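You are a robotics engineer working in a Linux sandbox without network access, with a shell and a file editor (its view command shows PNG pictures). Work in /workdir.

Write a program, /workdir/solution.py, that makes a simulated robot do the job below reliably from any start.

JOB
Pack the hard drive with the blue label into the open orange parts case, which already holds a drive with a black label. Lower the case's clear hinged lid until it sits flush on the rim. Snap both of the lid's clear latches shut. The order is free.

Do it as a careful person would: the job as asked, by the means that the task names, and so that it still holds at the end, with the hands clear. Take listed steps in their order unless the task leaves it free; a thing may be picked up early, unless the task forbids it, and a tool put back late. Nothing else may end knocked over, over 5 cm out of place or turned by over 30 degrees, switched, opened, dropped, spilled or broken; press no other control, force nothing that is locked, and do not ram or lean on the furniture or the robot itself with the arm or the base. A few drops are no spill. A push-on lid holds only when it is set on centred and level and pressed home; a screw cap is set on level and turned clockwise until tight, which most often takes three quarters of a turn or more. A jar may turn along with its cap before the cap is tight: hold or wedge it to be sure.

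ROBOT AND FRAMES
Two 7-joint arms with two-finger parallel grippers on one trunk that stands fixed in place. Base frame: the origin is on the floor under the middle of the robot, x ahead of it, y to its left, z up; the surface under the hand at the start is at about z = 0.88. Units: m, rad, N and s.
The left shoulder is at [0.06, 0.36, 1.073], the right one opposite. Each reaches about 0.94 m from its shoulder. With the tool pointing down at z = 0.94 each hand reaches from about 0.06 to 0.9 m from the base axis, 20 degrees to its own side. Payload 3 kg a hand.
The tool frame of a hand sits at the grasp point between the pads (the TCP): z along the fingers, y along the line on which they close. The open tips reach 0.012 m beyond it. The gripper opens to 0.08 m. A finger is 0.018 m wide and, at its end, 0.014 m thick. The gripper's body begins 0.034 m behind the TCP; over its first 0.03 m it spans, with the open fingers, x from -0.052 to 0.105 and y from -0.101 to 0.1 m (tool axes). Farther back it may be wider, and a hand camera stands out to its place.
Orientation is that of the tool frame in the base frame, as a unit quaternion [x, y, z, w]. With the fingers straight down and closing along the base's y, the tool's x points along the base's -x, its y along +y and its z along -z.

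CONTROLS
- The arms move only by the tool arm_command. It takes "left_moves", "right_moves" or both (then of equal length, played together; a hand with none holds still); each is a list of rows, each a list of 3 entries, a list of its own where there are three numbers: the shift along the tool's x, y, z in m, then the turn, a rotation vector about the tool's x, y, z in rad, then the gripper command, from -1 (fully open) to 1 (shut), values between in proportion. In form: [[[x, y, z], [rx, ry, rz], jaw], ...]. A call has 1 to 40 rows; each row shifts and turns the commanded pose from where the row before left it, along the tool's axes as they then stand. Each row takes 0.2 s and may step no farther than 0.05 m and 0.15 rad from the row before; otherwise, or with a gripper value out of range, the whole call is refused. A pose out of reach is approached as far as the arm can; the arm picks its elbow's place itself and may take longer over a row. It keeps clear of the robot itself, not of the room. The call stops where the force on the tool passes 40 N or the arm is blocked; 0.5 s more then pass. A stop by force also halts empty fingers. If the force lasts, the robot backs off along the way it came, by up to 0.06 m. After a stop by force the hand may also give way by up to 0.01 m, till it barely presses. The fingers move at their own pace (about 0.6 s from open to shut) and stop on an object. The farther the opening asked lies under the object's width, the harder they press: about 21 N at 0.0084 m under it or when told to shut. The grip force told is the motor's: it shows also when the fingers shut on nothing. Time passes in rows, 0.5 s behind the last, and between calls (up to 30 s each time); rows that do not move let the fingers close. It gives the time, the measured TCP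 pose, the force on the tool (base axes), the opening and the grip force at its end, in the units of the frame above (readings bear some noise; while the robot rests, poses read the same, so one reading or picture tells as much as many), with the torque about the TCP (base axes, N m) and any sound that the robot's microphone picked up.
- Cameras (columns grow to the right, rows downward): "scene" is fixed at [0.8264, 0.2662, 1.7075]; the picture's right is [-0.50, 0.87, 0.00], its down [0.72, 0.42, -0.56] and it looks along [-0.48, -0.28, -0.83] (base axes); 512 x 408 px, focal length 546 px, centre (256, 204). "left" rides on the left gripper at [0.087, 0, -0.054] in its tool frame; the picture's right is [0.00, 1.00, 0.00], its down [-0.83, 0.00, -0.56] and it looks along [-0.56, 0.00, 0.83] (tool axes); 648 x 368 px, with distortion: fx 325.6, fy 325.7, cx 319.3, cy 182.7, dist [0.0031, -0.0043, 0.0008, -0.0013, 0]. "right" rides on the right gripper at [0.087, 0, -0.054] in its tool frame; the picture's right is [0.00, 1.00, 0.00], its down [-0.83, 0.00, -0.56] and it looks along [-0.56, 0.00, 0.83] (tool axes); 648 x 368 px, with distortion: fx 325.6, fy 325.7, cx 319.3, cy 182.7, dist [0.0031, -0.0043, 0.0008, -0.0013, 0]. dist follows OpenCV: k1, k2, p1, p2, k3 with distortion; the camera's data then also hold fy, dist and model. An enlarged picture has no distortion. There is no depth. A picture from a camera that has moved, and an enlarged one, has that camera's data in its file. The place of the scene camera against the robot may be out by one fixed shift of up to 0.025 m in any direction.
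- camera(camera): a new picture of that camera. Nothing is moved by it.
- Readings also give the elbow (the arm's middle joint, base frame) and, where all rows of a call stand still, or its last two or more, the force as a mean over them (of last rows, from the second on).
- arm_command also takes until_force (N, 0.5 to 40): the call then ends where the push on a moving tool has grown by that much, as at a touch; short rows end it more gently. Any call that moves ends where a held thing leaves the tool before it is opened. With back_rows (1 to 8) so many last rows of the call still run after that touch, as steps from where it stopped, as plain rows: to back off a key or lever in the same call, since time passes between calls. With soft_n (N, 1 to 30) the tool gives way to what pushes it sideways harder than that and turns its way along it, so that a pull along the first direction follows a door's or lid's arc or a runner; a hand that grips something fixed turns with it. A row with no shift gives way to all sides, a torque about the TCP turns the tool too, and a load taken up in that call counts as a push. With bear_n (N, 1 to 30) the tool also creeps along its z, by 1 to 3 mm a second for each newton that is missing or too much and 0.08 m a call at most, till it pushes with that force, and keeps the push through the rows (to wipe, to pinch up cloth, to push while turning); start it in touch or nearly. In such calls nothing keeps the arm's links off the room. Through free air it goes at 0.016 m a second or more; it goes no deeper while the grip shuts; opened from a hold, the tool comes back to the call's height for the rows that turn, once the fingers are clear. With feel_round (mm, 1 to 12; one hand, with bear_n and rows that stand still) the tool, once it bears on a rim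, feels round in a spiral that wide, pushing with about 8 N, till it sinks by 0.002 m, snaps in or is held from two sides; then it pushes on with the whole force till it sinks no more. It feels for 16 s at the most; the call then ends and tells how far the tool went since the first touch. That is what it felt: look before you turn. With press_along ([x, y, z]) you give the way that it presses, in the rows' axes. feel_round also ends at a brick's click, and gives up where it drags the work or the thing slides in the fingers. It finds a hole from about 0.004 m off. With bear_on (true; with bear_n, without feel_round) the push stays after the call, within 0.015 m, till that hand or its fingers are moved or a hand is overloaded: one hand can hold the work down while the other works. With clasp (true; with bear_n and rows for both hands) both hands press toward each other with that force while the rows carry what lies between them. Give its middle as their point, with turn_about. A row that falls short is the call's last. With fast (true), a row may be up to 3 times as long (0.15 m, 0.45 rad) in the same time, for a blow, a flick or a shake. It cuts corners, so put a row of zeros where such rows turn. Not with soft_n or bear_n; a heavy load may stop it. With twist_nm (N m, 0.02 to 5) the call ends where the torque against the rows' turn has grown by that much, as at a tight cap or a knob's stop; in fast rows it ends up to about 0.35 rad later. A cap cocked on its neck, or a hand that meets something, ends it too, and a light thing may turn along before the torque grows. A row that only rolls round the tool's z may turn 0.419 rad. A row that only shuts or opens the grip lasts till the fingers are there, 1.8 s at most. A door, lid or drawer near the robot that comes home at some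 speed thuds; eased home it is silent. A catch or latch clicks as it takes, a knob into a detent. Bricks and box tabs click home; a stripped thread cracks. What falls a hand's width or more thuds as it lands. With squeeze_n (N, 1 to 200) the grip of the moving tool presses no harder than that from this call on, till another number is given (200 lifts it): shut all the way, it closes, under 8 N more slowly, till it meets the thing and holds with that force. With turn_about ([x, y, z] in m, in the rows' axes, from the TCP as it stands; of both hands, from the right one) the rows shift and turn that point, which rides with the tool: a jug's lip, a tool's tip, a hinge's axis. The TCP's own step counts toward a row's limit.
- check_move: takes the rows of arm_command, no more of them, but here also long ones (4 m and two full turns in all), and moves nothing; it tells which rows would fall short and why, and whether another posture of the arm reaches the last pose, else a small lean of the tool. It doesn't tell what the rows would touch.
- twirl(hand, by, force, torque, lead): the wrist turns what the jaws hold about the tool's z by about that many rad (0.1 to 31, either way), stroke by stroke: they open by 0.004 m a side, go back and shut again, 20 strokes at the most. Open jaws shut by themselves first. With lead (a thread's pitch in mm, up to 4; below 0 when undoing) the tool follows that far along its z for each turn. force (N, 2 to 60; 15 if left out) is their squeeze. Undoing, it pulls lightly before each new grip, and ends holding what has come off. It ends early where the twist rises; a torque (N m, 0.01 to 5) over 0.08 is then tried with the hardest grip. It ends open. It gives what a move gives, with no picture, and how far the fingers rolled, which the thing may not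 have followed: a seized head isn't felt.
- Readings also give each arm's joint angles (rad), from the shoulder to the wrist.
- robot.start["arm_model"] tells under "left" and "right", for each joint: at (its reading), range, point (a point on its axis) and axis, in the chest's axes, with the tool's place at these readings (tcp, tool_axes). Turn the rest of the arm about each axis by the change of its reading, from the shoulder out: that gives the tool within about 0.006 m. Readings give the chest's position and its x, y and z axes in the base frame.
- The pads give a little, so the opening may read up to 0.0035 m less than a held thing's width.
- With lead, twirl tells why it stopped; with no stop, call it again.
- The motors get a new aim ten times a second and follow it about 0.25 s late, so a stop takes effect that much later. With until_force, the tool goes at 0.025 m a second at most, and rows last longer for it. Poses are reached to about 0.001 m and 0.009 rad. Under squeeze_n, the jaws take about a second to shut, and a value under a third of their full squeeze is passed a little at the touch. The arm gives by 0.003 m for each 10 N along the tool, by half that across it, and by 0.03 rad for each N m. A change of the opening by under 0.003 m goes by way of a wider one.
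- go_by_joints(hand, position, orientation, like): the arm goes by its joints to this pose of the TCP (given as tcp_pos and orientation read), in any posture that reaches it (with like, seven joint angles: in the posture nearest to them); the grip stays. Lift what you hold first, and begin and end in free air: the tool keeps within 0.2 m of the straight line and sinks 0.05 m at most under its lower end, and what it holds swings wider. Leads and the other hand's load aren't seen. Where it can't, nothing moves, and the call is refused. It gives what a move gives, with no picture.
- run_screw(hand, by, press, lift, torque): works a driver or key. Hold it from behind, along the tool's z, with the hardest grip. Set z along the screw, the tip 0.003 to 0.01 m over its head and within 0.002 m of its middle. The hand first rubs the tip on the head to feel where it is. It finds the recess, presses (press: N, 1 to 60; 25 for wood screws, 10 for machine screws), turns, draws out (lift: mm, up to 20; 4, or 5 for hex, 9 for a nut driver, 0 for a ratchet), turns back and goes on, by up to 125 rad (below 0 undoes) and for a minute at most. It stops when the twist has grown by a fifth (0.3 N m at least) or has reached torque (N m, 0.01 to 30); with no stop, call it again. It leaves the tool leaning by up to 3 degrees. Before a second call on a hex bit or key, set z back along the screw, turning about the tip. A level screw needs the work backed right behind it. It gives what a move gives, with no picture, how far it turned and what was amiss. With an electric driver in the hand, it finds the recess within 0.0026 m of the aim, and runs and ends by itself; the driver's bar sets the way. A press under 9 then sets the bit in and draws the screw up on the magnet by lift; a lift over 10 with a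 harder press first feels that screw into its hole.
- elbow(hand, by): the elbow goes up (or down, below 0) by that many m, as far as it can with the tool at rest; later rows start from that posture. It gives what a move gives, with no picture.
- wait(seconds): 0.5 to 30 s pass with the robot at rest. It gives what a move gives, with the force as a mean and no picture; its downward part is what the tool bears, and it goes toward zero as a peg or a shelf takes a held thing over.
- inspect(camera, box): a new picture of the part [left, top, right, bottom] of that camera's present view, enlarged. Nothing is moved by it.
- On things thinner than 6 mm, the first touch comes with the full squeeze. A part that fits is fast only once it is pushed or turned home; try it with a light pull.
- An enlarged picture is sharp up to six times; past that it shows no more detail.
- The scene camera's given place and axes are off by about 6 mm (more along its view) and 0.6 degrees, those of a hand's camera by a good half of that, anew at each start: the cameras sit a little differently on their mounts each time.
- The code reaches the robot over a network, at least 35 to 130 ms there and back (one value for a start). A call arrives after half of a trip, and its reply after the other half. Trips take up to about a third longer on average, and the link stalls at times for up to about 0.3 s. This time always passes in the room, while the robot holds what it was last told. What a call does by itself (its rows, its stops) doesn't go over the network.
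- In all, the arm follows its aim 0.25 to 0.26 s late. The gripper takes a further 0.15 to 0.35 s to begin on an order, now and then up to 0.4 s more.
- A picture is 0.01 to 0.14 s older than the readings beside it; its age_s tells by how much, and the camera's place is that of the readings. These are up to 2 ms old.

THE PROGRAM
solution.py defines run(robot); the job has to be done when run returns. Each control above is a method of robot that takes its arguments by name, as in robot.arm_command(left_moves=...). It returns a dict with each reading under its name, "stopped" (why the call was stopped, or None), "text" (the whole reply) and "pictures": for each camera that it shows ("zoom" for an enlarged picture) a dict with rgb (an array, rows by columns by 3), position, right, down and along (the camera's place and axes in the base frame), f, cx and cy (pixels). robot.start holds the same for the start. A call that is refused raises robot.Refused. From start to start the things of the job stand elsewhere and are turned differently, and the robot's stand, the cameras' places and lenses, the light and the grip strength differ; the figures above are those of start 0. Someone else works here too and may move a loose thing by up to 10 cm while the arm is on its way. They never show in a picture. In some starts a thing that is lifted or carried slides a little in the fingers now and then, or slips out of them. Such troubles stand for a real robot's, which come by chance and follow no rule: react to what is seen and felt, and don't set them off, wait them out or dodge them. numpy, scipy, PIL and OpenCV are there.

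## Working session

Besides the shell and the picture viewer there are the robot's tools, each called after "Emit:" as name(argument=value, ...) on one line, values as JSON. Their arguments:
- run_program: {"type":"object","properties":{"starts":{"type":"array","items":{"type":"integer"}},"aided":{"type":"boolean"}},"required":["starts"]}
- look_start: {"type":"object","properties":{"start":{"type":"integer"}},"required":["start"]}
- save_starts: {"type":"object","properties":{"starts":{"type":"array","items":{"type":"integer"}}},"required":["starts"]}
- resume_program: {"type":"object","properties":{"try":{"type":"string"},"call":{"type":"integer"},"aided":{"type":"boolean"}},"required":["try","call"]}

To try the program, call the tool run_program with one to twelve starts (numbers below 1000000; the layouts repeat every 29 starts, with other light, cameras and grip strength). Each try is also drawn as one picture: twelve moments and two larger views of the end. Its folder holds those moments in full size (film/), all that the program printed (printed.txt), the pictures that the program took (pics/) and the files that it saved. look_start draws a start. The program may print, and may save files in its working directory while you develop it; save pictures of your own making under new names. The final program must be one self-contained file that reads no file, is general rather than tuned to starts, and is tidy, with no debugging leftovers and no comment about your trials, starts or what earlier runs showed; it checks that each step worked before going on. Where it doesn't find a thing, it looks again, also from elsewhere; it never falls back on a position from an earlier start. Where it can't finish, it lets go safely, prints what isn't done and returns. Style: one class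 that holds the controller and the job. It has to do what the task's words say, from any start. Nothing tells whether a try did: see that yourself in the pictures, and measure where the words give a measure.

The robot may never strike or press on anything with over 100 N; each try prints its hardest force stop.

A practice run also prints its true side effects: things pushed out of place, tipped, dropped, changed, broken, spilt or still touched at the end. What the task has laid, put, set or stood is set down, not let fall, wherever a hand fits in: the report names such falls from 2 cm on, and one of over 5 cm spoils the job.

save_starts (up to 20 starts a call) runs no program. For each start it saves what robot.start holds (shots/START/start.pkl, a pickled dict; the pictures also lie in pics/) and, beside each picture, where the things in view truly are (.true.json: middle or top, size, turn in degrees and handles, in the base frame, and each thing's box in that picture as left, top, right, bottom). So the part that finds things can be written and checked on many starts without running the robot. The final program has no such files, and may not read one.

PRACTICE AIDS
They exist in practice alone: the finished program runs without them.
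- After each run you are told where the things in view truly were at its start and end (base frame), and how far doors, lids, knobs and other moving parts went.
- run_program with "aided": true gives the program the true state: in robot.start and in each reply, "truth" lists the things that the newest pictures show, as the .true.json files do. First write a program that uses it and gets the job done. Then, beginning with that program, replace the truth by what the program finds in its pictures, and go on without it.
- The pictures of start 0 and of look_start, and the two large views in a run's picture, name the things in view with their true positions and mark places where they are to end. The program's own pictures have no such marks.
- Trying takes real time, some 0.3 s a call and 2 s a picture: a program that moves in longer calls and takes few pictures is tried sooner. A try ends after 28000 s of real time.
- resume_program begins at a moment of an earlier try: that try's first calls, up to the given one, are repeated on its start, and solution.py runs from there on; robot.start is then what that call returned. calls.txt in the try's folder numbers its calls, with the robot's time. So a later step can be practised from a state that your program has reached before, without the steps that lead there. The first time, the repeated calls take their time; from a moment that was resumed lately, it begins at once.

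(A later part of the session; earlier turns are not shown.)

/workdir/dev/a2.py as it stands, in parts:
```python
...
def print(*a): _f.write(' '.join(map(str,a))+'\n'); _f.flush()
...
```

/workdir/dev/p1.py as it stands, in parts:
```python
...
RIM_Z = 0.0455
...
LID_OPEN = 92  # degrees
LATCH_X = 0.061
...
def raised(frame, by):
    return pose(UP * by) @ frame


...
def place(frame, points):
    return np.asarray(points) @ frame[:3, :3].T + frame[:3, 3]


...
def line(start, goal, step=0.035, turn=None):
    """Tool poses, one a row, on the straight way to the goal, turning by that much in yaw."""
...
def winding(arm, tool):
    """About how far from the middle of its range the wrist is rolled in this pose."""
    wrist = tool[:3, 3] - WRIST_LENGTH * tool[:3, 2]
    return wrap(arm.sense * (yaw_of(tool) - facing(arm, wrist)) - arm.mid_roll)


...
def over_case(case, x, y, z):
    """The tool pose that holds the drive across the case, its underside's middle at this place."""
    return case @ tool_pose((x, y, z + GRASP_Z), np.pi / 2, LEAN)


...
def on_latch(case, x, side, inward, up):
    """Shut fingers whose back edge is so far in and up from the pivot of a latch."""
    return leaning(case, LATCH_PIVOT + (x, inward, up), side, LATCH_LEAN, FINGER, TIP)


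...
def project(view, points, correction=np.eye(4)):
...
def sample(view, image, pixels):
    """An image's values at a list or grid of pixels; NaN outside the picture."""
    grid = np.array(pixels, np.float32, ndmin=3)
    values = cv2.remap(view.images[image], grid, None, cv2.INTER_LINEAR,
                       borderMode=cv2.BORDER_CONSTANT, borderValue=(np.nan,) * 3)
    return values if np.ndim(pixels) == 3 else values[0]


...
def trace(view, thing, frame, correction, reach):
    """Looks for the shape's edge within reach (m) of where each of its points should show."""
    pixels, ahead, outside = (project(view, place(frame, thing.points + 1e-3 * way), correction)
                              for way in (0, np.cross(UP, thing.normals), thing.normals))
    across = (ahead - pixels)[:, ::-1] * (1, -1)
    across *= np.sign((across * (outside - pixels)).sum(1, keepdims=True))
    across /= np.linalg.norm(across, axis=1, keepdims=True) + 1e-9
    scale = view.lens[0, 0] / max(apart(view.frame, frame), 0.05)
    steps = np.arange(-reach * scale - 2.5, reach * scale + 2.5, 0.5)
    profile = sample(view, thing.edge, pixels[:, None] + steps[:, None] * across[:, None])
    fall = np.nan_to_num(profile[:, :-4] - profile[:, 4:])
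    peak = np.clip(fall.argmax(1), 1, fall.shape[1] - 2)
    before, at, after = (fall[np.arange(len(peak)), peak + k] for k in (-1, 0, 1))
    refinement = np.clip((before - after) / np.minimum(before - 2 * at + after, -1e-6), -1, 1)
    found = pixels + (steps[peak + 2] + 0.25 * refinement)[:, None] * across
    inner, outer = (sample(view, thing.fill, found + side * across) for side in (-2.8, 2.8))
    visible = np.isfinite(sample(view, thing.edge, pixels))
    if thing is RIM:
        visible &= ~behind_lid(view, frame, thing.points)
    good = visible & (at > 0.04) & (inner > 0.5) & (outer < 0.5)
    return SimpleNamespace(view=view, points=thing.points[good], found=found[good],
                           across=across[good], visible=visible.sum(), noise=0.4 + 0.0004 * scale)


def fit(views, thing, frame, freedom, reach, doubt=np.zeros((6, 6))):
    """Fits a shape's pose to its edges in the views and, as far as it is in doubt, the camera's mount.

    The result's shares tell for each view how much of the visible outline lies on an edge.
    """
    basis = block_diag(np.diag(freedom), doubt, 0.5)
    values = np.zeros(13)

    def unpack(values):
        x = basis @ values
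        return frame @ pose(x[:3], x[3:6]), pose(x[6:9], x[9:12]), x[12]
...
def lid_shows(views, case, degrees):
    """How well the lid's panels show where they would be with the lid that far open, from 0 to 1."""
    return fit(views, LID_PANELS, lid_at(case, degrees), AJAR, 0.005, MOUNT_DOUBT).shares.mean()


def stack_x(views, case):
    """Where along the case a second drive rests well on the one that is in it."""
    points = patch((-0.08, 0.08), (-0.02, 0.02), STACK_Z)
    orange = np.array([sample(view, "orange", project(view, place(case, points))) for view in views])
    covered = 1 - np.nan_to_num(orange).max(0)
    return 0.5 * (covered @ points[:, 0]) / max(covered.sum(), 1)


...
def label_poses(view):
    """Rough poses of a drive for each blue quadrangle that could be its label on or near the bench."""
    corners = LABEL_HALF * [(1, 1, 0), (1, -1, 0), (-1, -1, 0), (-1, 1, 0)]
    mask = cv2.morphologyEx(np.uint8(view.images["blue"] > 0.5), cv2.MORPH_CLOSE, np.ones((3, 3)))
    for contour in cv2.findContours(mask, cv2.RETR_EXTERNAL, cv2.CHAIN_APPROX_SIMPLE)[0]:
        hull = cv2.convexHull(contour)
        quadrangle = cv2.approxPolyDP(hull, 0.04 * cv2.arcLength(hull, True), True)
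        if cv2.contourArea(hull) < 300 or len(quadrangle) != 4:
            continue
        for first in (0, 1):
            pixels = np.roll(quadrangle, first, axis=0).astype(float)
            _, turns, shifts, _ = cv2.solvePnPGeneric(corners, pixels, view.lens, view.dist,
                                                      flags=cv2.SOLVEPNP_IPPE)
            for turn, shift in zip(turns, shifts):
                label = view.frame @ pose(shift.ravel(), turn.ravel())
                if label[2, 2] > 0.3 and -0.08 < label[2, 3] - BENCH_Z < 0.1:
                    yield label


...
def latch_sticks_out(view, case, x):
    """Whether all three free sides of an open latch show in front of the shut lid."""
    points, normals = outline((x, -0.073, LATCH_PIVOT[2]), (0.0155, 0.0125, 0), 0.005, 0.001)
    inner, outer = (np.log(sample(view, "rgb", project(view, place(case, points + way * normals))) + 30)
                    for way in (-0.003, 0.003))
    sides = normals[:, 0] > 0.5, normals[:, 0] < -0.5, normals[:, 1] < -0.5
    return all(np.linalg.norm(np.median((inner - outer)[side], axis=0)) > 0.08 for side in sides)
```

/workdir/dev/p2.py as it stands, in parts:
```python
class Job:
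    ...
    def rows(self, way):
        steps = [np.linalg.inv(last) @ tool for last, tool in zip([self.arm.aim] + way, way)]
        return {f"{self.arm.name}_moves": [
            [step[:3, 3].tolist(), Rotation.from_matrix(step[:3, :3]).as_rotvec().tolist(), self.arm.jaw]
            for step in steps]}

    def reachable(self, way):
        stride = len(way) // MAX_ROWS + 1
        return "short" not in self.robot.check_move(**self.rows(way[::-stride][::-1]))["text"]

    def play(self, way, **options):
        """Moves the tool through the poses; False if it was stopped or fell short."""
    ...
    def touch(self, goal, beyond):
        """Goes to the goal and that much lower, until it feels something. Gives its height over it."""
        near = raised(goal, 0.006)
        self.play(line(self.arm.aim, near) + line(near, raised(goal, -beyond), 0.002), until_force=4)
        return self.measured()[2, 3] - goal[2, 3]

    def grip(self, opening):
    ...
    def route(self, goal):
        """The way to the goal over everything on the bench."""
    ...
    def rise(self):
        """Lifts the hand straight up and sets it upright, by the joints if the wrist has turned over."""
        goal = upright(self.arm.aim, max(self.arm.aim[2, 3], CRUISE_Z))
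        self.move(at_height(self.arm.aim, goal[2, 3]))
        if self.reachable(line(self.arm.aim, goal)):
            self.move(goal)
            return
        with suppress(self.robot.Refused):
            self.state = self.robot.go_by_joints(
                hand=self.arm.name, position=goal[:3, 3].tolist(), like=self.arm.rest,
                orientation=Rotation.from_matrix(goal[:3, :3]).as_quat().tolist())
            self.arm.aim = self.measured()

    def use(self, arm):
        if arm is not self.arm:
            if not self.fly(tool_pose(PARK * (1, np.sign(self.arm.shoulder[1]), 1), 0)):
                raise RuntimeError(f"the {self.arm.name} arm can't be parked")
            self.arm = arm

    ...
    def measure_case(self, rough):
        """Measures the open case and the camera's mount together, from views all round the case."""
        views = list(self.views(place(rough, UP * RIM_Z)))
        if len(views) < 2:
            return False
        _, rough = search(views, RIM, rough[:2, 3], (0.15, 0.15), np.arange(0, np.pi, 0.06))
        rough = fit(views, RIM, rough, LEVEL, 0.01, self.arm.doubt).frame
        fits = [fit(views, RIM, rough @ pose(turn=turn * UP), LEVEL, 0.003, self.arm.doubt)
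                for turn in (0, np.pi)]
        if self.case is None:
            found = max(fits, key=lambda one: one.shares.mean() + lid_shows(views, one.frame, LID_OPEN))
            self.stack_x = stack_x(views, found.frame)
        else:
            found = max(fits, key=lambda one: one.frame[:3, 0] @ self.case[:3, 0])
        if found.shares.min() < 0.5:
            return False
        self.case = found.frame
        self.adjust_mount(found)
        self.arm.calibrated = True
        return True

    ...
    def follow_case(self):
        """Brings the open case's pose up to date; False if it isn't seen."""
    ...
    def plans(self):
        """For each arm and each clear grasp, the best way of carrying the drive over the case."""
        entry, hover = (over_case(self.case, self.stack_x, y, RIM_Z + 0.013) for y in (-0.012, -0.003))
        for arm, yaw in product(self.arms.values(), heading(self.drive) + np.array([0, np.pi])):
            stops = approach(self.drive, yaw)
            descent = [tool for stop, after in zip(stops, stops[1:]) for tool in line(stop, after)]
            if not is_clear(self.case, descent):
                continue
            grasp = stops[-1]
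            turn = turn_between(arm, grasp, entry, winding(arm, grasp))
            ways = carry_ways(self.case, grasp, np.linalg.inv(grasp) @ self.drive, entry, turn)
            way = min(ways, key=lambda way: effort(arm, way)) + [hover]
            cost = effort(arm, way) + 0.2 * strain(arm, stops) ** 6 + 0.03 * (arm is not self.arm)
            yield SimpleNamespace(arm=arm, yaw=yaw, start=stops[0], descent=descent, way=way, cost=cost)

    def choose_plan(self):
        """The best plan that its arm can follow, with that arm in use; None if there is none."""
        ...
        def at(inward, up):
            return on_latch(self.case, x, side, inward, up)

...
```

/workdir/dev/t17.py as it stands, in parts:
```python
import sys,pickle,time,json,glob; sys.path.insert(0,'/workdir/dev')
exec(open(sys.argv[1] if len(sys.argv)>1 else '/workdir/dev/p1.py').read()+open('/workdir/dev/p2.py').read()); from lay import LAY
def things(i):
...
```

```bash
cd /workdir && cat -n dev/p2.py | sed -n 300,700p
```

```text
   300	            fits = (fit(views, LABEL, self.drive, freedom, 0.008, self.arm.doubt)
   301	                    for freedom in (LEVEL, ANYHOW))
   302	            found = next((found for found in fits if found.shares.min() > 0.65), None)
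   303	            if found is None:
   304	                return False
   305	            self.drive = with_right_end(views[:3], found.frame)
   306	        self.adjust_mount(found)
   307	        return True
   308	
   309	    def is_astride(self, yaw):
   310	        """Whether both fingertips got down beside the drive."""
   311	        return self.measured()[2, 3] < approach(self.drive, yaw)[-1][2, 3] + 0.005
   312	
   313	    def grasp(self):
   314	        self.held = np.linalg.inv(self.measured()) @ self.drive
   315	        self.grip(0)
   316	        return self.holds_drive()
   317	
   318	    def carry(self, way):
   319	        """Carries the drive over and sets it in. Where that fails, takes it back the same way."""
   320	        if self.move(way[0]) and self.play(way[1:]):
   321	            for _ in range(2):
   322	                if self.holds_drive() and self.lower_drive():
   323	                    self.release()
   324	                    return True
   325	                if self.holds_drive():
   326	                    self.move(way[-1])
   327	        if self.holds_drive():
   328	            reached = np.argmin([apart(tool, self.arm.aim) for tool in way])
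   329	            back = [raised(tool, 0.03) for tool in way[reached::-1]]  # it may hang lower by now
   330	            if self.move(back[0]):
   331	                self.play(back[1:])
   332	        return False
   333	
   334	    def lower_drive(self):
   335	        """Centres the drive over the case, as it now sits in the fingers, and lowers it till it rests."""
   336	        view = self.look()
   337	        drive = fit([view], LABEL, self.measured() @ self.held, IN_HAND, 0.008)
   338	        rim = fit([view], RIM, self.case, LEVEL, 0.004)
   339	        if drive.shares[0] < 0.6 or rim.shares[0] < 0.2 or apart(rim.frame, self.case) > 0.006:
   340	            return False
   341	        self.held = np.linalg.inv(self.measured()) @ drive.frame
   342	        goal = over_case(self.case, self.stack_x, 0, STACK_Z)
   343	        goal[:3, 3] += self.seat() - (goal @ self.held)[:3, 3]
   344	        self.move(at_height(goal, self.arm.aim[2, 3]))
   345	        self.settle()
   346	        return self.touch(goal, STACK_Z) < 0.012 and self.holds_drive()
   347	
   348	    def slide(self, start, shift, **pressure):
   349	        """Sets shut fingers down at the start and slides the drive with them."""
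   350	        choices = product(self.arms.values(), pokes(self.case, start, shift))
   351	        for arm, poke in sorted(choices, key=lambda choice: strain(choice[0], choice[1:])):
   352	            self.use(arm)
   353	            above, end = at_height(poke, CRUISE_Z), pose(shift) @ poke
   354	            if self.reachable(self.route(above) + line(above, poke) + line(poke, end)):
   355	                self.grip(0)
   356	                if self.fly(above) and self.move(raised(poke, 0.05), until_force=8):
   357	                    self.touch(poke, 0)
   358	                    self.move(pose(shift) @ self.arm.aim, 0.006, **pressure)
   359	                    self.drive = pose(shift) @ self.drive
   360	                return
   361	        raise RuntimeError("the drive lies where it can't be gripped")
   362	
   363	    # The lid and its latches
   364	
   365	    def close_lid(self):
   366	        degrees = LID_OPEN
   367	        for _ in range(3):
   368	            if degrees > 25:
   369	                self.lower_lid(degrees, *self.choose_fork(degrees))
   370	            if self.see_shut_lid() is not None and self.press_lid():
   371	                return
   372	            self.measure_case(self.case)
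   373	            views = list(self.views(place(self.case, UP * RIM_Z)))
   374	            if not views:
   375	                break
   376	            degrees = max(range(0, LID_OPEN + 1, 4), key=lambda angle: lid_shows(views, self.case, angle))
   377	        raise RuntimeError("the lid does not sit flush")
   378	
   379	    def choose_fork(self, degrees):
   380	        """Takes the arm that suits the lid best. Gives the latch and the hand's side to lower it by."""
   381	        def sweep(x, side):
   382	            arc = [fork(self.case, angle, x, side) for angle in range(degrees, -1, -4)]
   383	            return arc + line(arc[-1], on_latch(self.case, -x, side, 0, 0))
   384	
   385	        def cost(choice):
   386	            arm, x, side = choice
   387	            return strain(arm, sweep(x, side)) ** 4 + 0.2 * (arm is not self.arm)
   388	
   389	        for arm, x, side in sorted(product(self.arms.values(), (-LATCH_X, LATCH_X), (0, 1)), key=cost):
   390	            self.use(arm)
   391	            way = sweep(x, side)
   392	            if self.reachable(self.route(way[0]) + way) and (degrees < LID_OPEN or self.follow_case()):
   393	                return x, side
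   394	        raise RuntimeError("the lid is out of reach or out of sight")
   395	
   396	    def lower_lid(self, degrees, x, side):
   397	        """Guides the lid down between parted fingers, so that it never falls."""
   398	        def arc(first, last, pitch):
   399	            angles = np.arange(min(first, degrees), last - 0.1, -pitch)
   400	            return [fork(self.case, angle, x, side) for angle in angles]
   401	
   402	        entry = fork(self.case, degrees + 4, x, side)
   403	        self.grip(FORK)
   404	        if self.fly(entry @ pose(-0.05 * UP)):
   405	            self.settle()
   406	            going = self.move(entry, 0.01, until_force=8)
   407	            for leg in (arc(LID_OPEN, 44, 3), arc(42, 10, 2), arc(9, 3, 1)):
   408	                if going:
   409	                    self.settle()
   410	                    going = self.play(leg)
   411	            if going:
   412	                self.play(arc(2.75, -3, 0.25), until_force=4)
   413	            self.move(pose(self.case[:3, :3] @ (0, -0.025, 0.012)) @ self.arm.aim if going
   414	                      else self.arm.aim @ pose(-0.05 * UP), 0.004)
   415	        self.let_go()
   416	
   417	    def see_shut_lid(self):
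   418	        """A view of the lid lying on the case, with the case's pose taken from it; else None."""
   419	        yaws = sorted(heading(self.case) + np.array([0, np.pi]),
   420	                      key=lambda yaw: abs(winding(self.arm, tool_pose(self.case[:3, 3], yaw))))
   421	        for view in self.views(place(self.case, UP * LID_TOP_Z), yaws, 0.3):
   422	            headings = heading(self.case) + np.arange(-0.6, 0.6, 0.04)
   423	            _, rough = search([view], LID_PANELS, self.case[:2, 3], (0.12, 0.12), headings)
   424	            found = fit([view], LID_PANELS, rough, LEVEL, 0.006)
   425	            if found.shares[0] > 0.75:
   426	                self.case = found.frame
   427	                return view
   428	        return None
   429	
   430	    def easier_side(self):
   431	        return min((0, 1), key=lambda side: abs(winding(self.arm, on_latch(self.case, 0, side, 0, 0))))
   432	
   433	    def press_lid(self):
   434	        """Presses lightly on the lid's front edge; True if that lies down on the rim."""
   435	        on_edge = leaning(self.case, (0, -0.048, LID_TOP_Z), self.easier_side(), 0, 0, TIP)
   436	        self.grip(0)
   437	        if not self.fly(raised(on_edge, 0.025)):
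   438	            return False
   439	        height = self.touch(on_edge, 0.004)
   440	        self.move(raised(on_edge, 0.025))
   441	        return abs(height) < 0.003
   442	
   443	    def snap_latches(self):
   444	        waiting = [-LATCH_X, LATCH_X]
   445	        clicked = set()
   446	        for _ in range(3):
   447	            self.grip(0)
   448	            clicked |= {x for x in waiting if self.snap(x)}
   449	            self.let_go()
   450	            view = self.see_shut_lid()
   451	            if view is None:
   452	                raise RuntimeError("the shut lid is not in view")
   453	            waiting = [x for x in (-LATCH_X, LATCH_X)
   454	                       if x not in clicked or latch_sticks_out(view, self.case, x)]
   455	            if not waiting:
   456	                return
   457	        raise RuntimeError("a latch does not click or still sticks out")
   458	
   459	    def snap(self, x):
   460	        """Folds a latch down with the fingers' edge and pushes it in; True if it clicks."""
   461	        side = self.easier_side()
   462	
   463	        def at(inward, up):
   464	            return on_latch(self.case, x, side, inward, up)
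   465	
   466	        low = self.arm.aim[2, 3] < CRUISE_Z - 0.05
   467	        if not (self.move(at(-0.012, 0.03)) if low else self.fly(at(-0.012, 0.03))):
   468	            return False
   469	        self.move(at(-0.012, 0.012))
   470	        self.settle()
   471	        fold = line(self.arm.aim, at(-0.012, -0.017), 0.004) + line(at(-0.012, -0.019), at(-0.002, -0.019), 0.002)
   472	        clicked = False
   473	        for way in [fold] + [[at(inward, -0.019)] for inward in (0.0, 0.002, 0.004, 0.006)]:
   474	            going = self.play(way)
   475	            clicked = "click" in (self.state.get("heard") or "")
   476	            if clicked or not going:
   477	                break
   478	        self.play(line(self.arm.aim, at(-0.012, -0.019)) + line(at(-0.012, -0.019), at(-0.02, 0.03)))
   479	        return clicked
   480	
   481	
   482	def run(robot):
   483	    Job(robot).run()
```

```bash
cd /workdir && cp solution.py dev/solution_before_wrap.py && cp dev/p1.py dev/p1_bw.py && cp dev/p2.py dev/p2_bw.py && python - <<'EOF'
def sub(path, pairs):
    s = open(path).read()
    for a, b in pairs:
        assert s.count(a) == 1, (path, a, s.count(a))
        s = s.replace(a, b)
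    open(path, 'w').write(s)

sub('dev/p1.py', [
('''    """Fits a shape's pose to its edges in the views and, as far as it is in doubt, the camera's mount.
''', '''    """Fits a shape's pose, and the camera's mount as far as it is in doubt, to the views' edges.
'''),
('''"""How well the lid's panels show where they would be with the lid that far open, from 0 to 1."""''',
 '''"""How well the lid's panels show where they would be with it that far open, from 0 to 1."""'''),
('''    orange = np.array([sample(view, "orange", project(view, place(case, points))) for view in views])
''', '''    orange = np.array([sample(view, "orange", project(view, place(case, points)))
                       for view in views])
'''),
('''"""Rough poses of a drive for each blue quadrangle that could be its label on or near the bench."""''',
 '''"""Rough poses of each blue quadrangle that could be the drive's label, near the bench."""'''),
('''    inner, outer = (np.log(sample(view, "rgb", project(view, place(case, points + way * normals))) + 30)
                    for way in (-0.003, 0.003))
''', '''    inner, outer = (
        np.log(sample(view, "rgb", project(view, place(case, points + way * normals))) + 30)
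        for way in (-0.003, 0.003))
'''),
])
sub('dev/p2.py', [
('''            [step[:3, 3].tolist(), Rotation.from_matrix(step[:3, :3]).as_rotvec().tolist(), self.arm.jaw]
            for step in steps]}
''', '''            [step[:3, 3].tolist(), Rotation.from_matrix(step[:3, :3]).as_rotvec().tolist(),
             self.arm.jaw] for step in steps]}
'''),
('''"""Goes to the goal and that much lower, until it feels something. Gives its height over it."""''',
 '''"""Goes to the goal and that much lower, till it touches. Gives its height over the goal."""'''),
('''        self.play(line(self.arm.aim, near) + line(near, raised(goal, -beyond), 0.002), until_force=4)
''', '''        self.play(line(self.arm.aim, near) + line(near, raised(goal, -beyond), 0.002),
                  until_force=4)
'''),
('''"""Lifts the hand straight up and sets it upright, by the joints if the wrist has turned over."""''',
 '''"""Lifts the hand and sets it upright, by the joints if the wrist has turned over."""'''),
('''            found = max(fits, key=lambda one: one.shares.mean() + lid_shows(views, one.frame, LID_OPEN))
''', '''            found = max(fits,
                        key=lambda one: one.shares.mean() + lid_shows(views, one.frame, LID_OPEN))
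'''),
('''        entry, hover = (over_case(self.case, self.stack_x, y, RIM_Z + 0.013) for y in (-0.012, -0.003))
''', '''        entry, hover = (over_case(self.case, self.stack_x, y, RIM_Z + 0.013)
                        for y in (-0.012, -0.003))
'''),
('''            yield SimpleNamespace(arm=arm, yaw=yaw, start=stops[0], descent=descent, way=way, cost=cost)
''', '''            yield SimpleNamespace(arm=arm, yaw=yaw, start=stops[0], descent=descent, way=way,
                                  cost=cost)
'''),
('''"""Centres the drive over the case, as it now sits in the fingers, and lowers it till it rests."""''',
 '''"""Centres the drive, as it now sits in the fingers, and lowers it till it rests."""'''),
('''            degrees = max(range(0, LID_OPEN + 1, 4), key=lambda angle: lid_shows(views, self.case, angle))
''', '''            degrees = max(range(0, LID_OPEN + 1, 4),
                          key=lambda angle: lid_shows(views, self.case, angle))
'''),
('''"""Takes the arm that suits the lid best. Gives the latch and the hand's side to lower it by."""''',
 '''"""Takes the arm that suits the lid best; gives the latch and the hand's side to use."""'''),
('''        for arm, x, side in sorted(product(self.arms.values(), (-LATCH_X, LATCH_X), (0, 1)), key=cost):
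''', '''        for arm, x, side in sorted(product(self.arms.values(), (-LATCH_X, LATCH_X), (0, 1)),
                                   key=cost):
'''),
('''            if self.reachable(self.route(way[0]) + way) and (degrees < LID_OPEN or self.follow_case()):
''', '''            if (self.reachable(self.route(way[0]) + way)
                    and (degrees < LID_OPEN or self.follow_case())):
'''),
('''        return min((0, 1), key=lambda side: abs(winding(self.arm, on_latch(self.case, 0, side, 0, 0))))
''', '''        return min((0, 1),
                   key=lambda side: abs(winding(self.arm, on_latch(self.case, 0, side, 0, 0))))
'''),
('''        fold = line(self.arm.aim, at(-0.012, -0.017), 0.004) + line(at(-0.012, -0.019), at(-0.002, -0.019), 0.002)
''', '''        fold = (line(self.arm.aim, at(-0.012, -0.017), 0.004)
                + line(at(-0.012, -0.019), at(-0.002, -0.019), 0.002))
'''),
('''        self.play(line(self.arm.aim, at(-0.012, -0.019)) + line(at(-0.012, -0.019), at(-0.02, 0.03)))
''', '''        self.play(line(self.arm.aim, at(-0.012, -0.019))
                  + line(at(-0.012, -0.019), at(-0.02, 0.03)))
'''),
])
EOF
cat dev/p1.py dev/p2.py > solution.py
awk 'length > 100 {print FILENAME": "FNR": "length}' solution.py
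python - <<'EOF'
import ast
def strip(path):
    t = ast.parse(open(path).read())
    for n in ast.walk(t):
        if isinstance(n, (ast.FunctionDef, ast.ClassDef, ast.Module)) and n.body and isinstance(n.body[0], ast.Expr) and isinstance(getattr(n.body[0], 'value', None), ast.Constant):
            n.body = n.body[1:]
    return ast.dump(t)
print("same code:", strip('/workdir/solution.py') == strip('/workdir/dev/solution_before_wrap.py'))
EOF
sed -n 555,572p solution.py; grep -n "open(\|pickle\|dbg\|truth" solution.py
```

```text
same code: True
def latch_sticks_out(view, case, x):
    """Whether all three free sides of an open latch show in front of the shut lid."""
    points, normals = outline((x, -0.073, LATCH_PIVOT[2]), (0.0155, 0.0125, 0), 0.005, 0.001)
    inner, outer = (
        np.log(sample(view, "rgb", project(view, place(case, points + way * normals))) + 30)
        for way in (-0.003, 0.003))
    sides = normals[:, 0] > 0.5, normals[:, 0] < -0.5, normals[:, 1] < -0.5
    return all(np.linalg.norm(np.median((inner - outer)[side], axis=0)) > 0.08 for side in sides)


class Job:
    """Works with one arm at a time while the other is parked."""

    def __init__(self, robot):
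        self.robot = robot
        self.state = robot.start
        self.arms = {hand: self.describe(hand) for hand in HANDS}
        self.arm = self.arms["left"]
```

Emit:
run_program(starts=[1015,1016,1017,1018,1019,1020,1021,1022,1023,1024,1025,1026], aided=false)

```text
start 1015: the program ran to its end; ended at 118 s after 88 calls; force stops 0; side effects: none; picture: runs/032_start1015/film.png
truly, at the start (base frame, m): hard drive middle [0.442, -0.004, 0.885], turned 4.0 degrees; orange parts case top [0.586, 0.138, 0.883], turned -84.0 degrees; parts case lid middle [0.647, 0.144, 0.988], turned to 92.0 degrees (shut 0.0, open 92.0); left case latch middle [0.642, 0.204, 1.064], turned to 80.0 degrees (shut 0.0, open 80.0); right case latch middle [0.655, 0.083, 1.064], turned to 80.0 degrees (shut 0.0, open 80.0); precision screwdriver middle [0.53, 0.521, 0.891], turned -93.0 degrees; precision screwdriver middle [0.531, 0.547, 0.891], turned -93.0 degrees; screwdriver tray middle [0.532, 0.559, 0.9], turned -93.0 degrees; precision screwdriver middle [0.533, 0.573, 0.891], turned -93.0 degrees; hard drive middle [0.582, 0.174, 0.889], turned -84.0 degrees; plastic offcut middle [0.627, 0.601, 0.922], turned -145.0 degrees; board fragment middle [0.667, 0.557, 0.896], turned 131.0 degrees; parts case middle [0.584, 0.138, 0.903], turned -84.0 degrees; board fragment middle [0.7, 0.25, 0.884], turned -90.0 degrees; choke coil middle [0.699, 0.552, 0.886], turned -180.0 degrees; disk eraser switch middle [0.807, 0.206, 0.974], turned to -22.0 degrees (shut -22.0, open 22.0)
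truly, at the end (base frame, m): parts case lid middle [0.59, 0.138, 0.932], turned to -0.0 degrees (shut 0.0, open 92.0); left case latch middle [0.521, 0.19, 0.917], turned to -0.0 degrees (shut 0.0, open 80.0); right case latch middle [0.535, 0.069, 0.917], turned to -0.0 degrees (shut 0.0, open 80.0); parts case middle [0.587, 0.138, 0.903], turned -83.0 degrees; disk eraser switch middle [0.807, 0.206, 0.974], turned to -22.0 degrees (shut -22.0, open 22.0); erase button middle [0.811, 0.076, 0.977], slid to -0.0 (shut 0.0, open 0.003); board fragment middle [0.7, 0.25, 0.884], turned -90.0 degrees; flex offcut middle [0.689, 0.03, 0.888], turned 44.0 degrees; steel bracket middle [0.745, 0.039, 0.884], turned 111.0 degrees; monitor socket middle [0.77, 0.285, 0.886], turned -23.0 degrees; disk eraser drawer middle [0.861, 0.14, 0.909], slid to 0.0 (shut 0.0, open 0.125); disk eraser middle [0.93, 0.14, 0.945], turned -90.0 degrees; cell tester spring contact middle [0.88, -0.037, 0.944], slid to -0.0 (shut 0.0, open 0.011); test button middle [0.801, -0.116, 0.909], slid to -0.0 (shut 0.0, open 0.003); lithium cell middle [0.685, -0.18, 0.889], turned -90.0 degrees; cell tester middle [0.87, -0.07, 0.912], turned -90.0 degrees
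truly, parts that move: parts case lid turns from 0 (shut) to 92 (open) degrees: 92 at the start, -0 to 92 on the way, -0 at the end; left case latch turns from 0 (shut) to 80 (open) degrees: 80 at the start, -0 to 80 on the way, -0 at the end; right case latch turns from 0 (shut) to 80 (open) degrees: 80 at the start, -0 to 80 on the way, -0 at the end; disk eraser switch turns from -22 (shut) to 22 (open) degrees: -22 at the start, -22 to -22 on the way, -22 at the end; laptop lid turns from 0 (shut) to 120 (open) degrees: -0 at the start, -0 to -0 on the way, -0 at the end; erase button slides from 0 (shut) to 3 (open) mm: -0 at the start, -0 to -0 on the way, -0 at the end; disk eraser drawer slides from 0 (shut) to 125 (open) mm: 0 at the start, 0 to 0 on the way, 0 at the end; cell tester spring contact slides from 0 (shut) to 11 (open) mm: -0 at the start, -0 to -0 on the way, -0 at the end
The drive is packed, the lid is flush and both latches are shut.

start 1016: the program ran to its end; ended at 140 s after 99 calls; force stops 1, the hardest at 40 N; side effects: none; picture: runs/032_start1016/film.png
truly, at the start (base frame, m): hard drive middle [0.486, -0.337, 0.885], turned -179.0 degrees; orange parts case top [0.499, 0.173, 0.883], turned -55.0 degrees; parts case lid middle [0.55, 0.208, 0.988], turned to 92.0 degrees (shut 0.0, open 92.0); left case latch middle [0.516, 0.258, 1.064], turned to 80.0 degrees (shut 0.0, open 80.0); right case latch middle [0.586, 0.158, 1.064], turned to 80.0 degrees (shut 0.0, open 80.0); precision screwdriver middle [0.53, 0.471, 0.891], turned -93.0 degrees; plastic offcut middle [0.627, 0.551, 0.922], turned -145.0 degrees; precision screwdriver middle [0.531, 0.497, 0.891], turned -93.0 degrees; screwdriver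 tray middle [0.532, 0.509, 0.9], turned -93.0 degrees; precision screwdriver middle [0.533, 0.523, 0.891], turned -93.0 degrees; board fragment middle [0.667, 0.507, 0.896], turned 131.0 degrees; erase button middle [0.811, 0.026, 0.977], slid to -0.0 (shut 0.0, open 0.003); flex offcut middle [0.689, -0.02, 0.888], turned 44.0 degrees; tuner can middle [0.685, 0.534, 0.888], turned -86.0 degrees; choke coil middle [0.699, 0.502, 0.886], turned -180.0 degrees; hard drive middle [0.478, 0.203, 0.889], turned -55.0 degrees
truly, at the end (base frame, m): parts case lid middle [0.502, 0.174, 0.932], turned to -0.0 degrees (shut 0.0, open 92.0); left case latch middle [0.416, 0.188, 0.917], turned to -0.0 degrees (shut 0.0, open 80.0); right case latch middle [0.486, 0.088, 0.917], turned to -0.0 degrees (shut 0.0, open 80.0); parts case middle [0.5, 0.173, 0.903], turned -55.0 degrees; board fragment middle [0.7, 0.2, 0.884], turned -90.0 degrees; disk eraser switch middle [0.807, 0.156, 0.974], turned to -22.0 degrees (shut -22.0, open 22.0); monitor socket middle [0.77, 0.235, 0.886], turned -23.0 degrees; flex offcut middle [0.689, -0.02, 0.888], turned 44.0 degrees; erase button middle [0.811, 0.026, 0.977], slid to -0.0 (shut 0.0, open 0.003); precision screwdriver middle [0.531, 0.497, 0.891], turned -93.0 degrees; screwdriver tray middle [0.532, 0.509, 0.9], turned -93.0 degrees; steel bracket middle [0.745, -0.011, 0.884], turned 111.0 degrees; precision screwdriver middle [0.533, 0.523, 0.891], turned -93.0 degrees; board fragment middle [0.667, 0.507, 0.896], turned 131.0 degrees; plastic offcut middle [0.627, 0.551, 0.922], turned -145.0 degrees
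truly, parts that move: parts case lid turns from 0 (shut) to 92 (open) degrees: 92 at the start, -0 to 92 on the way, -0 at the end; left case latch turns from 0 (shut) to 80 (open) degrees: 80 at the start, -0 to 80 on the way, -0 at the end; right case latch turns from 0 (shut) to 80 (open) degrees: 80 at the start, -0 to 80 on the way, -0 at the end; erase button slides from 0 (shut) to 3 (open) mm: -0 at the start, -0 to -0 on the way, -0 at the end; laptop lid turns from 0 (shut) to 120 (open) degrees: -0 at the start, -0 to -0 on the way, -0 at the end; disk eraser switch turns from -22 (shut) to 22 (open) degrees: -22 at the start, -22 to -22 on the way, -22 at the end; preheater dial turns from 0 (shut) to 120 (open) degrees: 0 at the start, 0 to 0 on the way, 0 at the end; test button slides from 0 (shut) to 3 (open) mm: -0 at the start, -0 to -0 on the way, -0 at the end
The drive is packed, the lid is flush and both latches are shut.

start 1017: the program ran to its end; ended at 144 s after 103 calls; force stops 0; side effects: none; picture: runs/032_start1017/film.png
truly, at the start (base frame, m): hard drive middle [0.479, -0.239, 0.885], turned 43.0 degrees; orange parts case top [0.51, 0.193, 0.883], turned 47.0 degrees; parts case lid middle [0.465, 0.235, 0.988], turned to 92.0 degrees (shut 0.0, open 92.0); left case latch middle [0.423, 0.192, 1.064], turned to 80.0 degrees (shut 0.0, open 80.0); right case latch middle [0.506, 0.281, 1.064], turned to 80.0 degrees (shut 0.0, open 80.0); erase button middle [0.761, 0.076, 0.977], slid to -0.0 (shut 0.0, open 0.003); flex offcut middle [0.639, 0.03, 0.888], turned 44.0 degrees; steel bracket middle [0.695, 0.039, 0.884], turned 111.0 degrees; disk eraser switch middle [0.757, 0.206, 0.974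], turned to -22.0 degrees (shut -22.0, open 22.0); hard drive middle [0.486, 0.166, 0.889], turned 47.0 degrees; test button middle [0.751, -0.116, 0.909], slid to -0.0 (shut 0.0, open 0.003); parts case middle [0.512, 0.191, 0.903], turned 47.0 degrees; precision screwdriver middle [0.48, 0.521, 0.891], turned -93.0 degrees; lithium cell middle [0.635, -0.18, 0.889], turned -90.0 degrees; plastic offcut middle [0.577, 0.601, 0.922], turned -145.0 degrees; cell tester spring contact middle [0.83, -0.037, 0.944], slid to -0.0 (shut 0.0, open 0.011)
truly, at the end (base frame, m): parts case lid middle [0.51, 0.193, 0.932], turned to -0.0 degrees (shut 0.0, open 92.0); left case latch middle [0.514, 0.106, 0.917], turned to -0.0 degrees (shut 0.0, open 80.0); right case latch middle [0.598, 0.195, 0.917], turned to 0.1 degrees (shut 0.0, open 80.0); parts case middle [0.512, 0.191, 0.903], turned 46.0 degrees; disk eraser switch middle [0.757, 0.206, 0.974], turned to -22.0 degrees (shut -22.0, open 22.0); board fragment middle [0.65, 0.25, 0.884], turned -90.0 degrees; erase button middle [0.761, 0.076, 0.977], slid to -0.0 (shut 0.0, open 0.003); monitor socket middle [0.72, 0.285, 0.886], turned -23.0 degrees; flex offcut middle [0.639, 0.03, 0.888], turned 44.0 degrees; steel bracket middle [0.695, 0.039, 0.884], turned 111.0 degrees; disk eraser drawer middle [0.811, 0.14, 0.909], slid to 0.0 (shut 0.0, open 0.125); disk eraser middle [0.88, 0.14, 0.945], turned -90.0 degrees; cell tester spring contact middle [0.83, -0.037, 0.944], slid to -0.0 (shut 0.0, open 0.011); screwdriver tray middle [0.482, 0.559, 0.9], turned -93.0 degrees; board fragment middle [0.618, 0.557, 0.896], turned 131.0 degrees; sensor strip board middle [0.774, 0.46, 0.889], turned 132.0 degrees
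truly, parts that move: parts case lid turns from 0 (shut) to 92 (open) degrees: 92 at the start, -0 to 92 on the way, -0 at the end; left case latch turns from 0 (shut) to 80 (open) degrees: 80 at the start, -0 to 80 on the way, -0 at the end; right case latch turns from 0 (shut) to 80 (open) degrees: 80 at the start, 0.1 to 80 on the way, 0.1 at the end; erase button slides from 0 (shut) to 3 (open) mm: -0 at the start, -0 to -0 on the way, -0 at the end; disk eraser switch turns from -22 (shut) to 22 (open) degrees: -22 at the start, -22 to -22 on the way, -22 at the end; test button slides from 0 (shut) to 3 (open) mm: -0 at the start, -0 to -0 on the way, -0 at the end; cell tester spring contact slides from 0 (shut) to 11 (open) mm: -0 at the start, -0 to -0 on the way, -0 at the end; laptop lid turns from 0 (shut) to 120 (open) degrees: -0 at the start, -0 to -0 on the way, -0 at the end
The drive is packed, the lid is flush and both latches are shut.

start 1018: the program ran to its end; ended at 121 s after 93 calls; force stops 0; side effects: none; picture: runs/032_start1018/film.png
truly, at the start (base frame, m): hard drive middle [0.399, -0.083, 0.885], turned -97.0 degrees; orange parts case top [0.456, 0.303, 0.883], turned 80.0 degrees; parts case lid middle [0.395, 0.313, 0.988], turned to 92.0 degrees (shut 0.0, open 92.0); left case latch middle [0.384, 0.254, 1.064], turned to 80.0 degrees (shut 0.0, open 80.0); right case latch middle [0.405, 0.375, 1.064], turned to 80.0 degrees (shut 0.0, open 80.0); hard drive middle [0.45, 0.267, 0.889], turned 80.0 degrees
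truly, at the end (base frame, m): parts case lid middle [0.452, 0.303, 0.932], turned to -0.0 degrees (shut 0.0, open 92.0); left case latch middle [0.505, 0.234, 0.917], turned to -0.0 degrees (shut 0.0, open 80.0); right case latch middle [0.523, 0.355, 0.917], turned to -0.0 degrees (shut 0.0, open 80.0); parts case middle [0.455, 0.302, 0.903], turned 81.0 degrees; board fragment middle [0.65, 0.25, 0.884], turned -90.0 degrees; precision screwdriver middle [0.481, 0.547, 0.891], turned -93.0 degrees; screwdriver tray middle [0.482, 0.559, 0.9], turned -93.0 degrees; precision screwdriver middle [0.483, 0.573, 0.891], turned -93.0 degrees; disk eraser switch middle [0.757, 0.206, 0.974], turned to -22.0 degrees (shut -22.0, open 22.0); monitor socket middle [0.72, 0.285, 0.886], turned -23.0 degrees; board fragment middle [0.618, 0.557, 0.896], turned 131.0 degrees; plastic offcut middle [0.577, 0.601, 0.922], turned -145.0 degrees; choke coil middle [0.686, 0.517, 0.883], turned 98.0 degrees; plastic gear middle [0.667, 0.555, 0.892], turned -91.0 degrees; tuner can middle [0.635, 0.584, 0.888], turned -86.0 degrees; jack socket middle [0.709, 0.534, 0.886], turned 18.0 degrees
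truly, parts that move: parts case lid turns from 0 (shut) to 92 (open) degrees: 92 at the start, -0 to 92 on the way, -0 at the end; left case latch turns from 0 (shut) to 80 (open) degrees: 80 at the start, -0 to 80 on the way, -0 at the end; right case latch turns from 0 (shut) to 80 (open) degrees: 80 at the start, -0 to 80 on the way, -0 at the end; laptop lid turns from 0 (shut) to 120 (open) degrees: -0 at the start, -0 to -0 on the way, -0 at the end; disk eraser switch turns from -22 (shut) to 22 (open) degrees: -22 at the start, -22 to -22 on the way, -22 at the end; erase button slides from 0 (shut) to 3 (open) mm: -0 at the start, -0 to -0 on the way, -0 at the end; test button slides from 0 (shut) to 3 (open) mm: -0 at the start, -0 to -0 on the way, -0 at the end; disk eraser drawer slides from 0 (shut) to 125 (open) mm: 0 at the start, 0 to 0 on the way, 0 at the end
The drive is packed, the lid is flush and both latches are shut.

start 1019: the program ran to its end; ended at 150 s after 107 calls; force stops 0; side effects: none; picture: runs/032_start1019/film.png
truly, at the start (base frame, m): hard drive middle [0.565, -0.225, 0.885], turned 96.0 degrees; orange parts case top [0.51, 0.069, 0.883], turned 74.0 degrees; parts case lid middle [0.451, 0.085, 0.988], turned to 92.0 degrees (shut 0.0, open 92.0); left case latch middle [0.433, 0.028, 1.064], turned to 80.0 degrees (shut 0.0, open 80.0); right case latch middle [0.466, 0.145, 1.064], turned to 80.0 degrees (shut 0.0, open 80.0); disk eraser switch middle [0.807, 0.156, 0.974], turned to -22.0 degrees (shut -22.0, open 22.0); board fragment middle [0.7, 0.2, 0.884], turned -90.0 degrees; precision screwdriver middle [0.53, 0.471, 0.891], turned -93.0 degrees; lithium cell middle [0.685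, -0.23, 0.889], turned -90.0 degrees; monitor socket middle [0.77, 0.235, 0.886], turned -23.0 degrees; precision screwdriver middle [0.531, 0.497, 0.891], turned -93.0 degrees; lithium cell middle [0.719, -0.23, 0.889], turned -90.0 degrees; board fragment middle [0.667, 0.507, 0.896], turned 131.0 degrees; plastic offcut middle [0.627, 0.551, 0.922], turned -145.0 degrees; screwdriver tray middle [0.532, 0.509, 0.9], turned -93.0 degrees; lithium cell middle [0.753, -0.23, 0.889], turned -90.0 degrees
truly, at the end (base frame, m): parts case lid middle [0.507, 0.07, 0.932], turned to -0.0 degrees (shut 0.0, open 92.0); left case latch middle [0.551, -0.005, 0.917], turned to -0.0 degrees (shut 0.0, open 80.0); right case latch middle [0.583, 0.113, 0.917], turned to -0.0 degrees (shut 0.0, open 80.0); parts case middle [0.509, 0.069, 0.903], turned 75.0 degrees; flex offcut middle [0.689, -0.02, 0.888], turned 44.0 degrees; board fragment middle [0.7, 0.2, 0.884], turned -90.0 degrees; erase button middle [0.811, 0.026, 0.977], slid to -0.0 (shut 0.0, open 0.003); steel bracket middle [0.745, -0.011, 0.884], turned 111.0 degrees; monitor socket middle [0.77, 0.235, 0.886], turned -23.0 degrees; disk eraser drawer middle [0.861, 0.09, 0.909], slid to 0.0 (shut 0.0, open 0.125); lithium cell middle [0.685, -0.23, 0.889], turned -90.0 degrees
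truly, parts that move: parts case lid turns from 0 (shut) to 92 (open) degrees: 92 at the start, -0 to 92 on the way, -0 at the end; left case latch turns from 0 (shut) to 80 (open) degrees: 80 at the start, -0 to 80 on the way, -0 at the end; right case latch turns from 0 (shut) to 80 (open) degrees: 80 at the start, -0 to 80 on the way, -0 at the end; disk eraser switch turns from -22 (shut) to 22 (open) degrees: -22 at the start, -22 to -22 on the way, -22 at the end; laptop lid turns from 0 (shut) to 120 (open) degrees: -0 at the start, -0 to -0 on the way, -0 at the end; erase button slides from 0 (shut) to 3 (open) mm: -0 at the start, -0 to -0 on the way, -0 at the end; test button slides from 0 (shut) to 3 (open) mm: -0 at the start, -0 to -0 on the way, -0 at the end; preheater dial turns from 0 (shut) to 120 (open) degrees: 0 at the start, 0 to 0 on the way, 0 at the end
The drive is packed, the lid is flush and both latches are shut.

start 1020: the program ran to its end; ended at 135 s after 100 calls; force stops 0; side effects: none; picture: runs/032_start1020/film.png
truly, at the start (base frame, m): hard drive middle [0.455, -0.247, 0.885], turned 61.0 degrees; orange parts case top [0.494, 0.162, 0.883], turned 66.0 degrees; parts case lid middle [0.438, 0.187, 0.988], turned to 92.0 degrees (shut 0.0, open 92.0); left case latch middle [0.412, 0.133, 1.064], turned to 80.0 degrees (shut 0.0, open 80.0); right case latch middle [0.462, 0.244, 1.064], turned to 80.0 degrees (shut 0.0, open 80.0); hard drive middle [0.479, 0.129, 0.889], turned 66.0 degrees; lithium cell middle [0.685, -0.13, 0.889], turned -90.0 degrees; parts case middle [0.496, 0.161, 0.903], turned 66.0 degrees; lithium cell middle [0.719, -0.13, 0.889], turned -90.0 degrees;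 flex offcut middle [0.689, 0.08, 0.888], turned 44.0 degrees; lithium cell middle [0.753, -0.13, 0.889], turned -90.0 degrees; precision screwdriver middle [0.53, 0.571, 0.891], turned -93.0 degrees
truly, at the end (base frame, m): parts case lid middle [0.493, 0.162, 0.932], turned to -0.0 degrees (shut 0.0, open 92.0); left case latch middle [0.526, 0.082, 0.917], turned to -0.0 degrees (shut 0.0, open 80.0); right case latch middle [0.575, 0.194, 0.917], turned to -0.0 degrees (shut 0.0, open 80.0); parts case middle [0.496, 0.161, 0.903], turned 66.0 degrees; flex offcut middle [0.689, 0.08, 0.888], turned 44.0 degrees; board fragment middle [0.7, 0.3, 0.884], turned -90.0 degrees; steel bracket middle [0.745, 0.089, 0.884], turned 111.0 degrees; disk eraser drawer middle [0.861, 0.19, 0.909], slid to 0.0 (shut 0.0, open 0.125); lithium cell middle [0.685, -0.13, 0.889], turned -90.0 degrees
truly, parts that move: parts case lid turns from 0 (shut) to 92 (open) degrees: 92 at the start, -0 to 92 on the way, -0 at the end; left case latch turns from 0 (shut) to 80 (open) degrees: 80 at the start, -0 to 80 on the way, -0 at the end; right case latch turns from 0 (shut) to 80 (open) degrees: 80 at the start, -0 to 80 on the way, -0 at the end; laptop lid turns from 0 (shut) to 120 (open) degrees: -0 at the start, -0 to -0 on the way, -0 at the end; erase button slides from 0 (shut) to 3 (open) mm: -0 at the start, -0 to -0 on the way, -0 at the end; disk eraser switch turns from -22 (shut) to 22 (open) degrees: -22 at the start, -22 to -22 on the way, -22 at the end; preheater dial turns from 0 (shut) to 120 (open) degrees: 0 at the start, 0 to 0 on the way, 0 at the end; test button slides from 0 (shut) to 3 (open) mm: -0 at the start, -0 to -0 on the way, -0 at the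 end
The drive is packed, the lid is flush and both latches are shut.

start 1021: the program ran to its end; ended at 143 s after 104 calls; force stops 0; side effects: none; picture: runs/032_start1021/film.png
truly, at the start (base frame, m): hard drive middle [0.43, -0.231, 0.885], turned 167.0 degrees; orange parts case top [0.477, 0.039, 0.883], turned -173.0 degrees; parts case lid middle [0.484, -0.022, 0.988], turned to 92.0 degrees (shut 0.0, open 92.0); left case latch middle [0.544, -0.017, 1.064], turned to 80.0 degrees (shut 0.0, open 80.0); right case latch middle [0.423, -0.031, 1.064], turned to 80.0 degrees (shut 0.0, open 80.0); disk eraser switch middle [0.757, 0.206, 0.974], turned to -22.0 degrees (shut -22.0, open 22.0); router board middle [0.66, -0.31, 0.887], turned -90.0 degrees; preheater dial middle [0.744, -0.326, 0.91], turned to 0.0 degrees (shut 0.0, open 120.0); choke coil middle [0.65, -0.385, 0.883], turned 86.0 degrees; lithium cell middle [0.635, -0.18, 0.889], turned -90.0 degrees; erase button middle [0.761, 0.076, 0.977], slid to -0.0 (shut 0.0, open 0.003); lithium cell middle [0.669, -0.18, 0.889], turned -90.0 degrees; lithium cell middle [0.703, -0.18, 0.889], turned -90.0 degrees; board fragment middle [0.65, 0.25, 0.884], turned -90.0 degrees; flex offcut middle [0.633, -0.454, 0.887], turned 153.0 degrees; parts case middle [0.477, 0.041, 0.903], turned -173.0 degrees
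truly, at the end (base frame, m): parts case lid middle [0.478, 0.037, 0.932], turned to -0.0 degrees (shut 0.0, open 92.0); left case latch middle [0.531, 0.105, 0.917], turned to -0.0 degrees (shut 0.0, open 80.0); right case latch middle [0.41, 0.092, 0.917], turned to -0.0 degrees (shut 0.0, open 80.0); parts case middle [0.477, 0.039, 0.903], turned -174.0 degrees; flex offcut middle [0.639, 0.03, 0.888], turned 44.0 degrees; steel bracket middle [0.695, 0.039, 0.884], turned 111.0 degrees; lithium cell middle [0.635, -0.18, 0.889], turned -90.0 degrees; board fragment middle [0.65, 0.25, 0.884], turned -90.0 degrees; lithium cell middle [0.669, -0.18, 0.889], turned -90.0 degrees; lithium cell middle [0.703, -0.18, 0.889], turned -90.0 degrees; disk eraser drawer middle [0.811, 0.14, 0.909], slid to 0.0 (shut 0.0, open 0.125); cell tester middle [0.82, -0.07, 0.912], turned -90.0 degrees
truly, parts that move: parts case lid turns from 0 (shut) to 92 (open) degrees: 92 at the start, -0 to 92 on the way, -0 at the end; left case latch turns from 0 (shut) to 80 (open) degrees: 80 at the start, -0 to 80 on the way, -0 at the end; right case latch turns from 0 (shut) to 80 (open) degrees: 80 at the start, -0 to 80 on the way, -0 at the end; disk eraser switch turns from -22 (shut) to 22 (open) degrees: -22 at the start, -22 to -22 on the way, -22 at the end; preheater dial turns from 0 (shut) to 120 (open) degrees: 0 at the start, 0 to 0 on the way, 0 at the end; erase button slides from 0 (shut) to 3 (open) mm: -0 at the start, -0 to -0 on the way, -0 at the end; test button slides from 0 (shut) to 3 (open) mm: -0 at the start, -0 to -0 on the way, -0 at the end; disk eraser drawer slides from 0 (shut) to 125 (open) mm: 0 at the start, 0 to 0 on the way, 0 at the end
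The drive is packed, the lid is flush and both latches are shut.

start 1022: the program ran to its end; ended at 137 s after 105 calls; force stops 0; side effects: none; picture: runs/032_start1022/film.png
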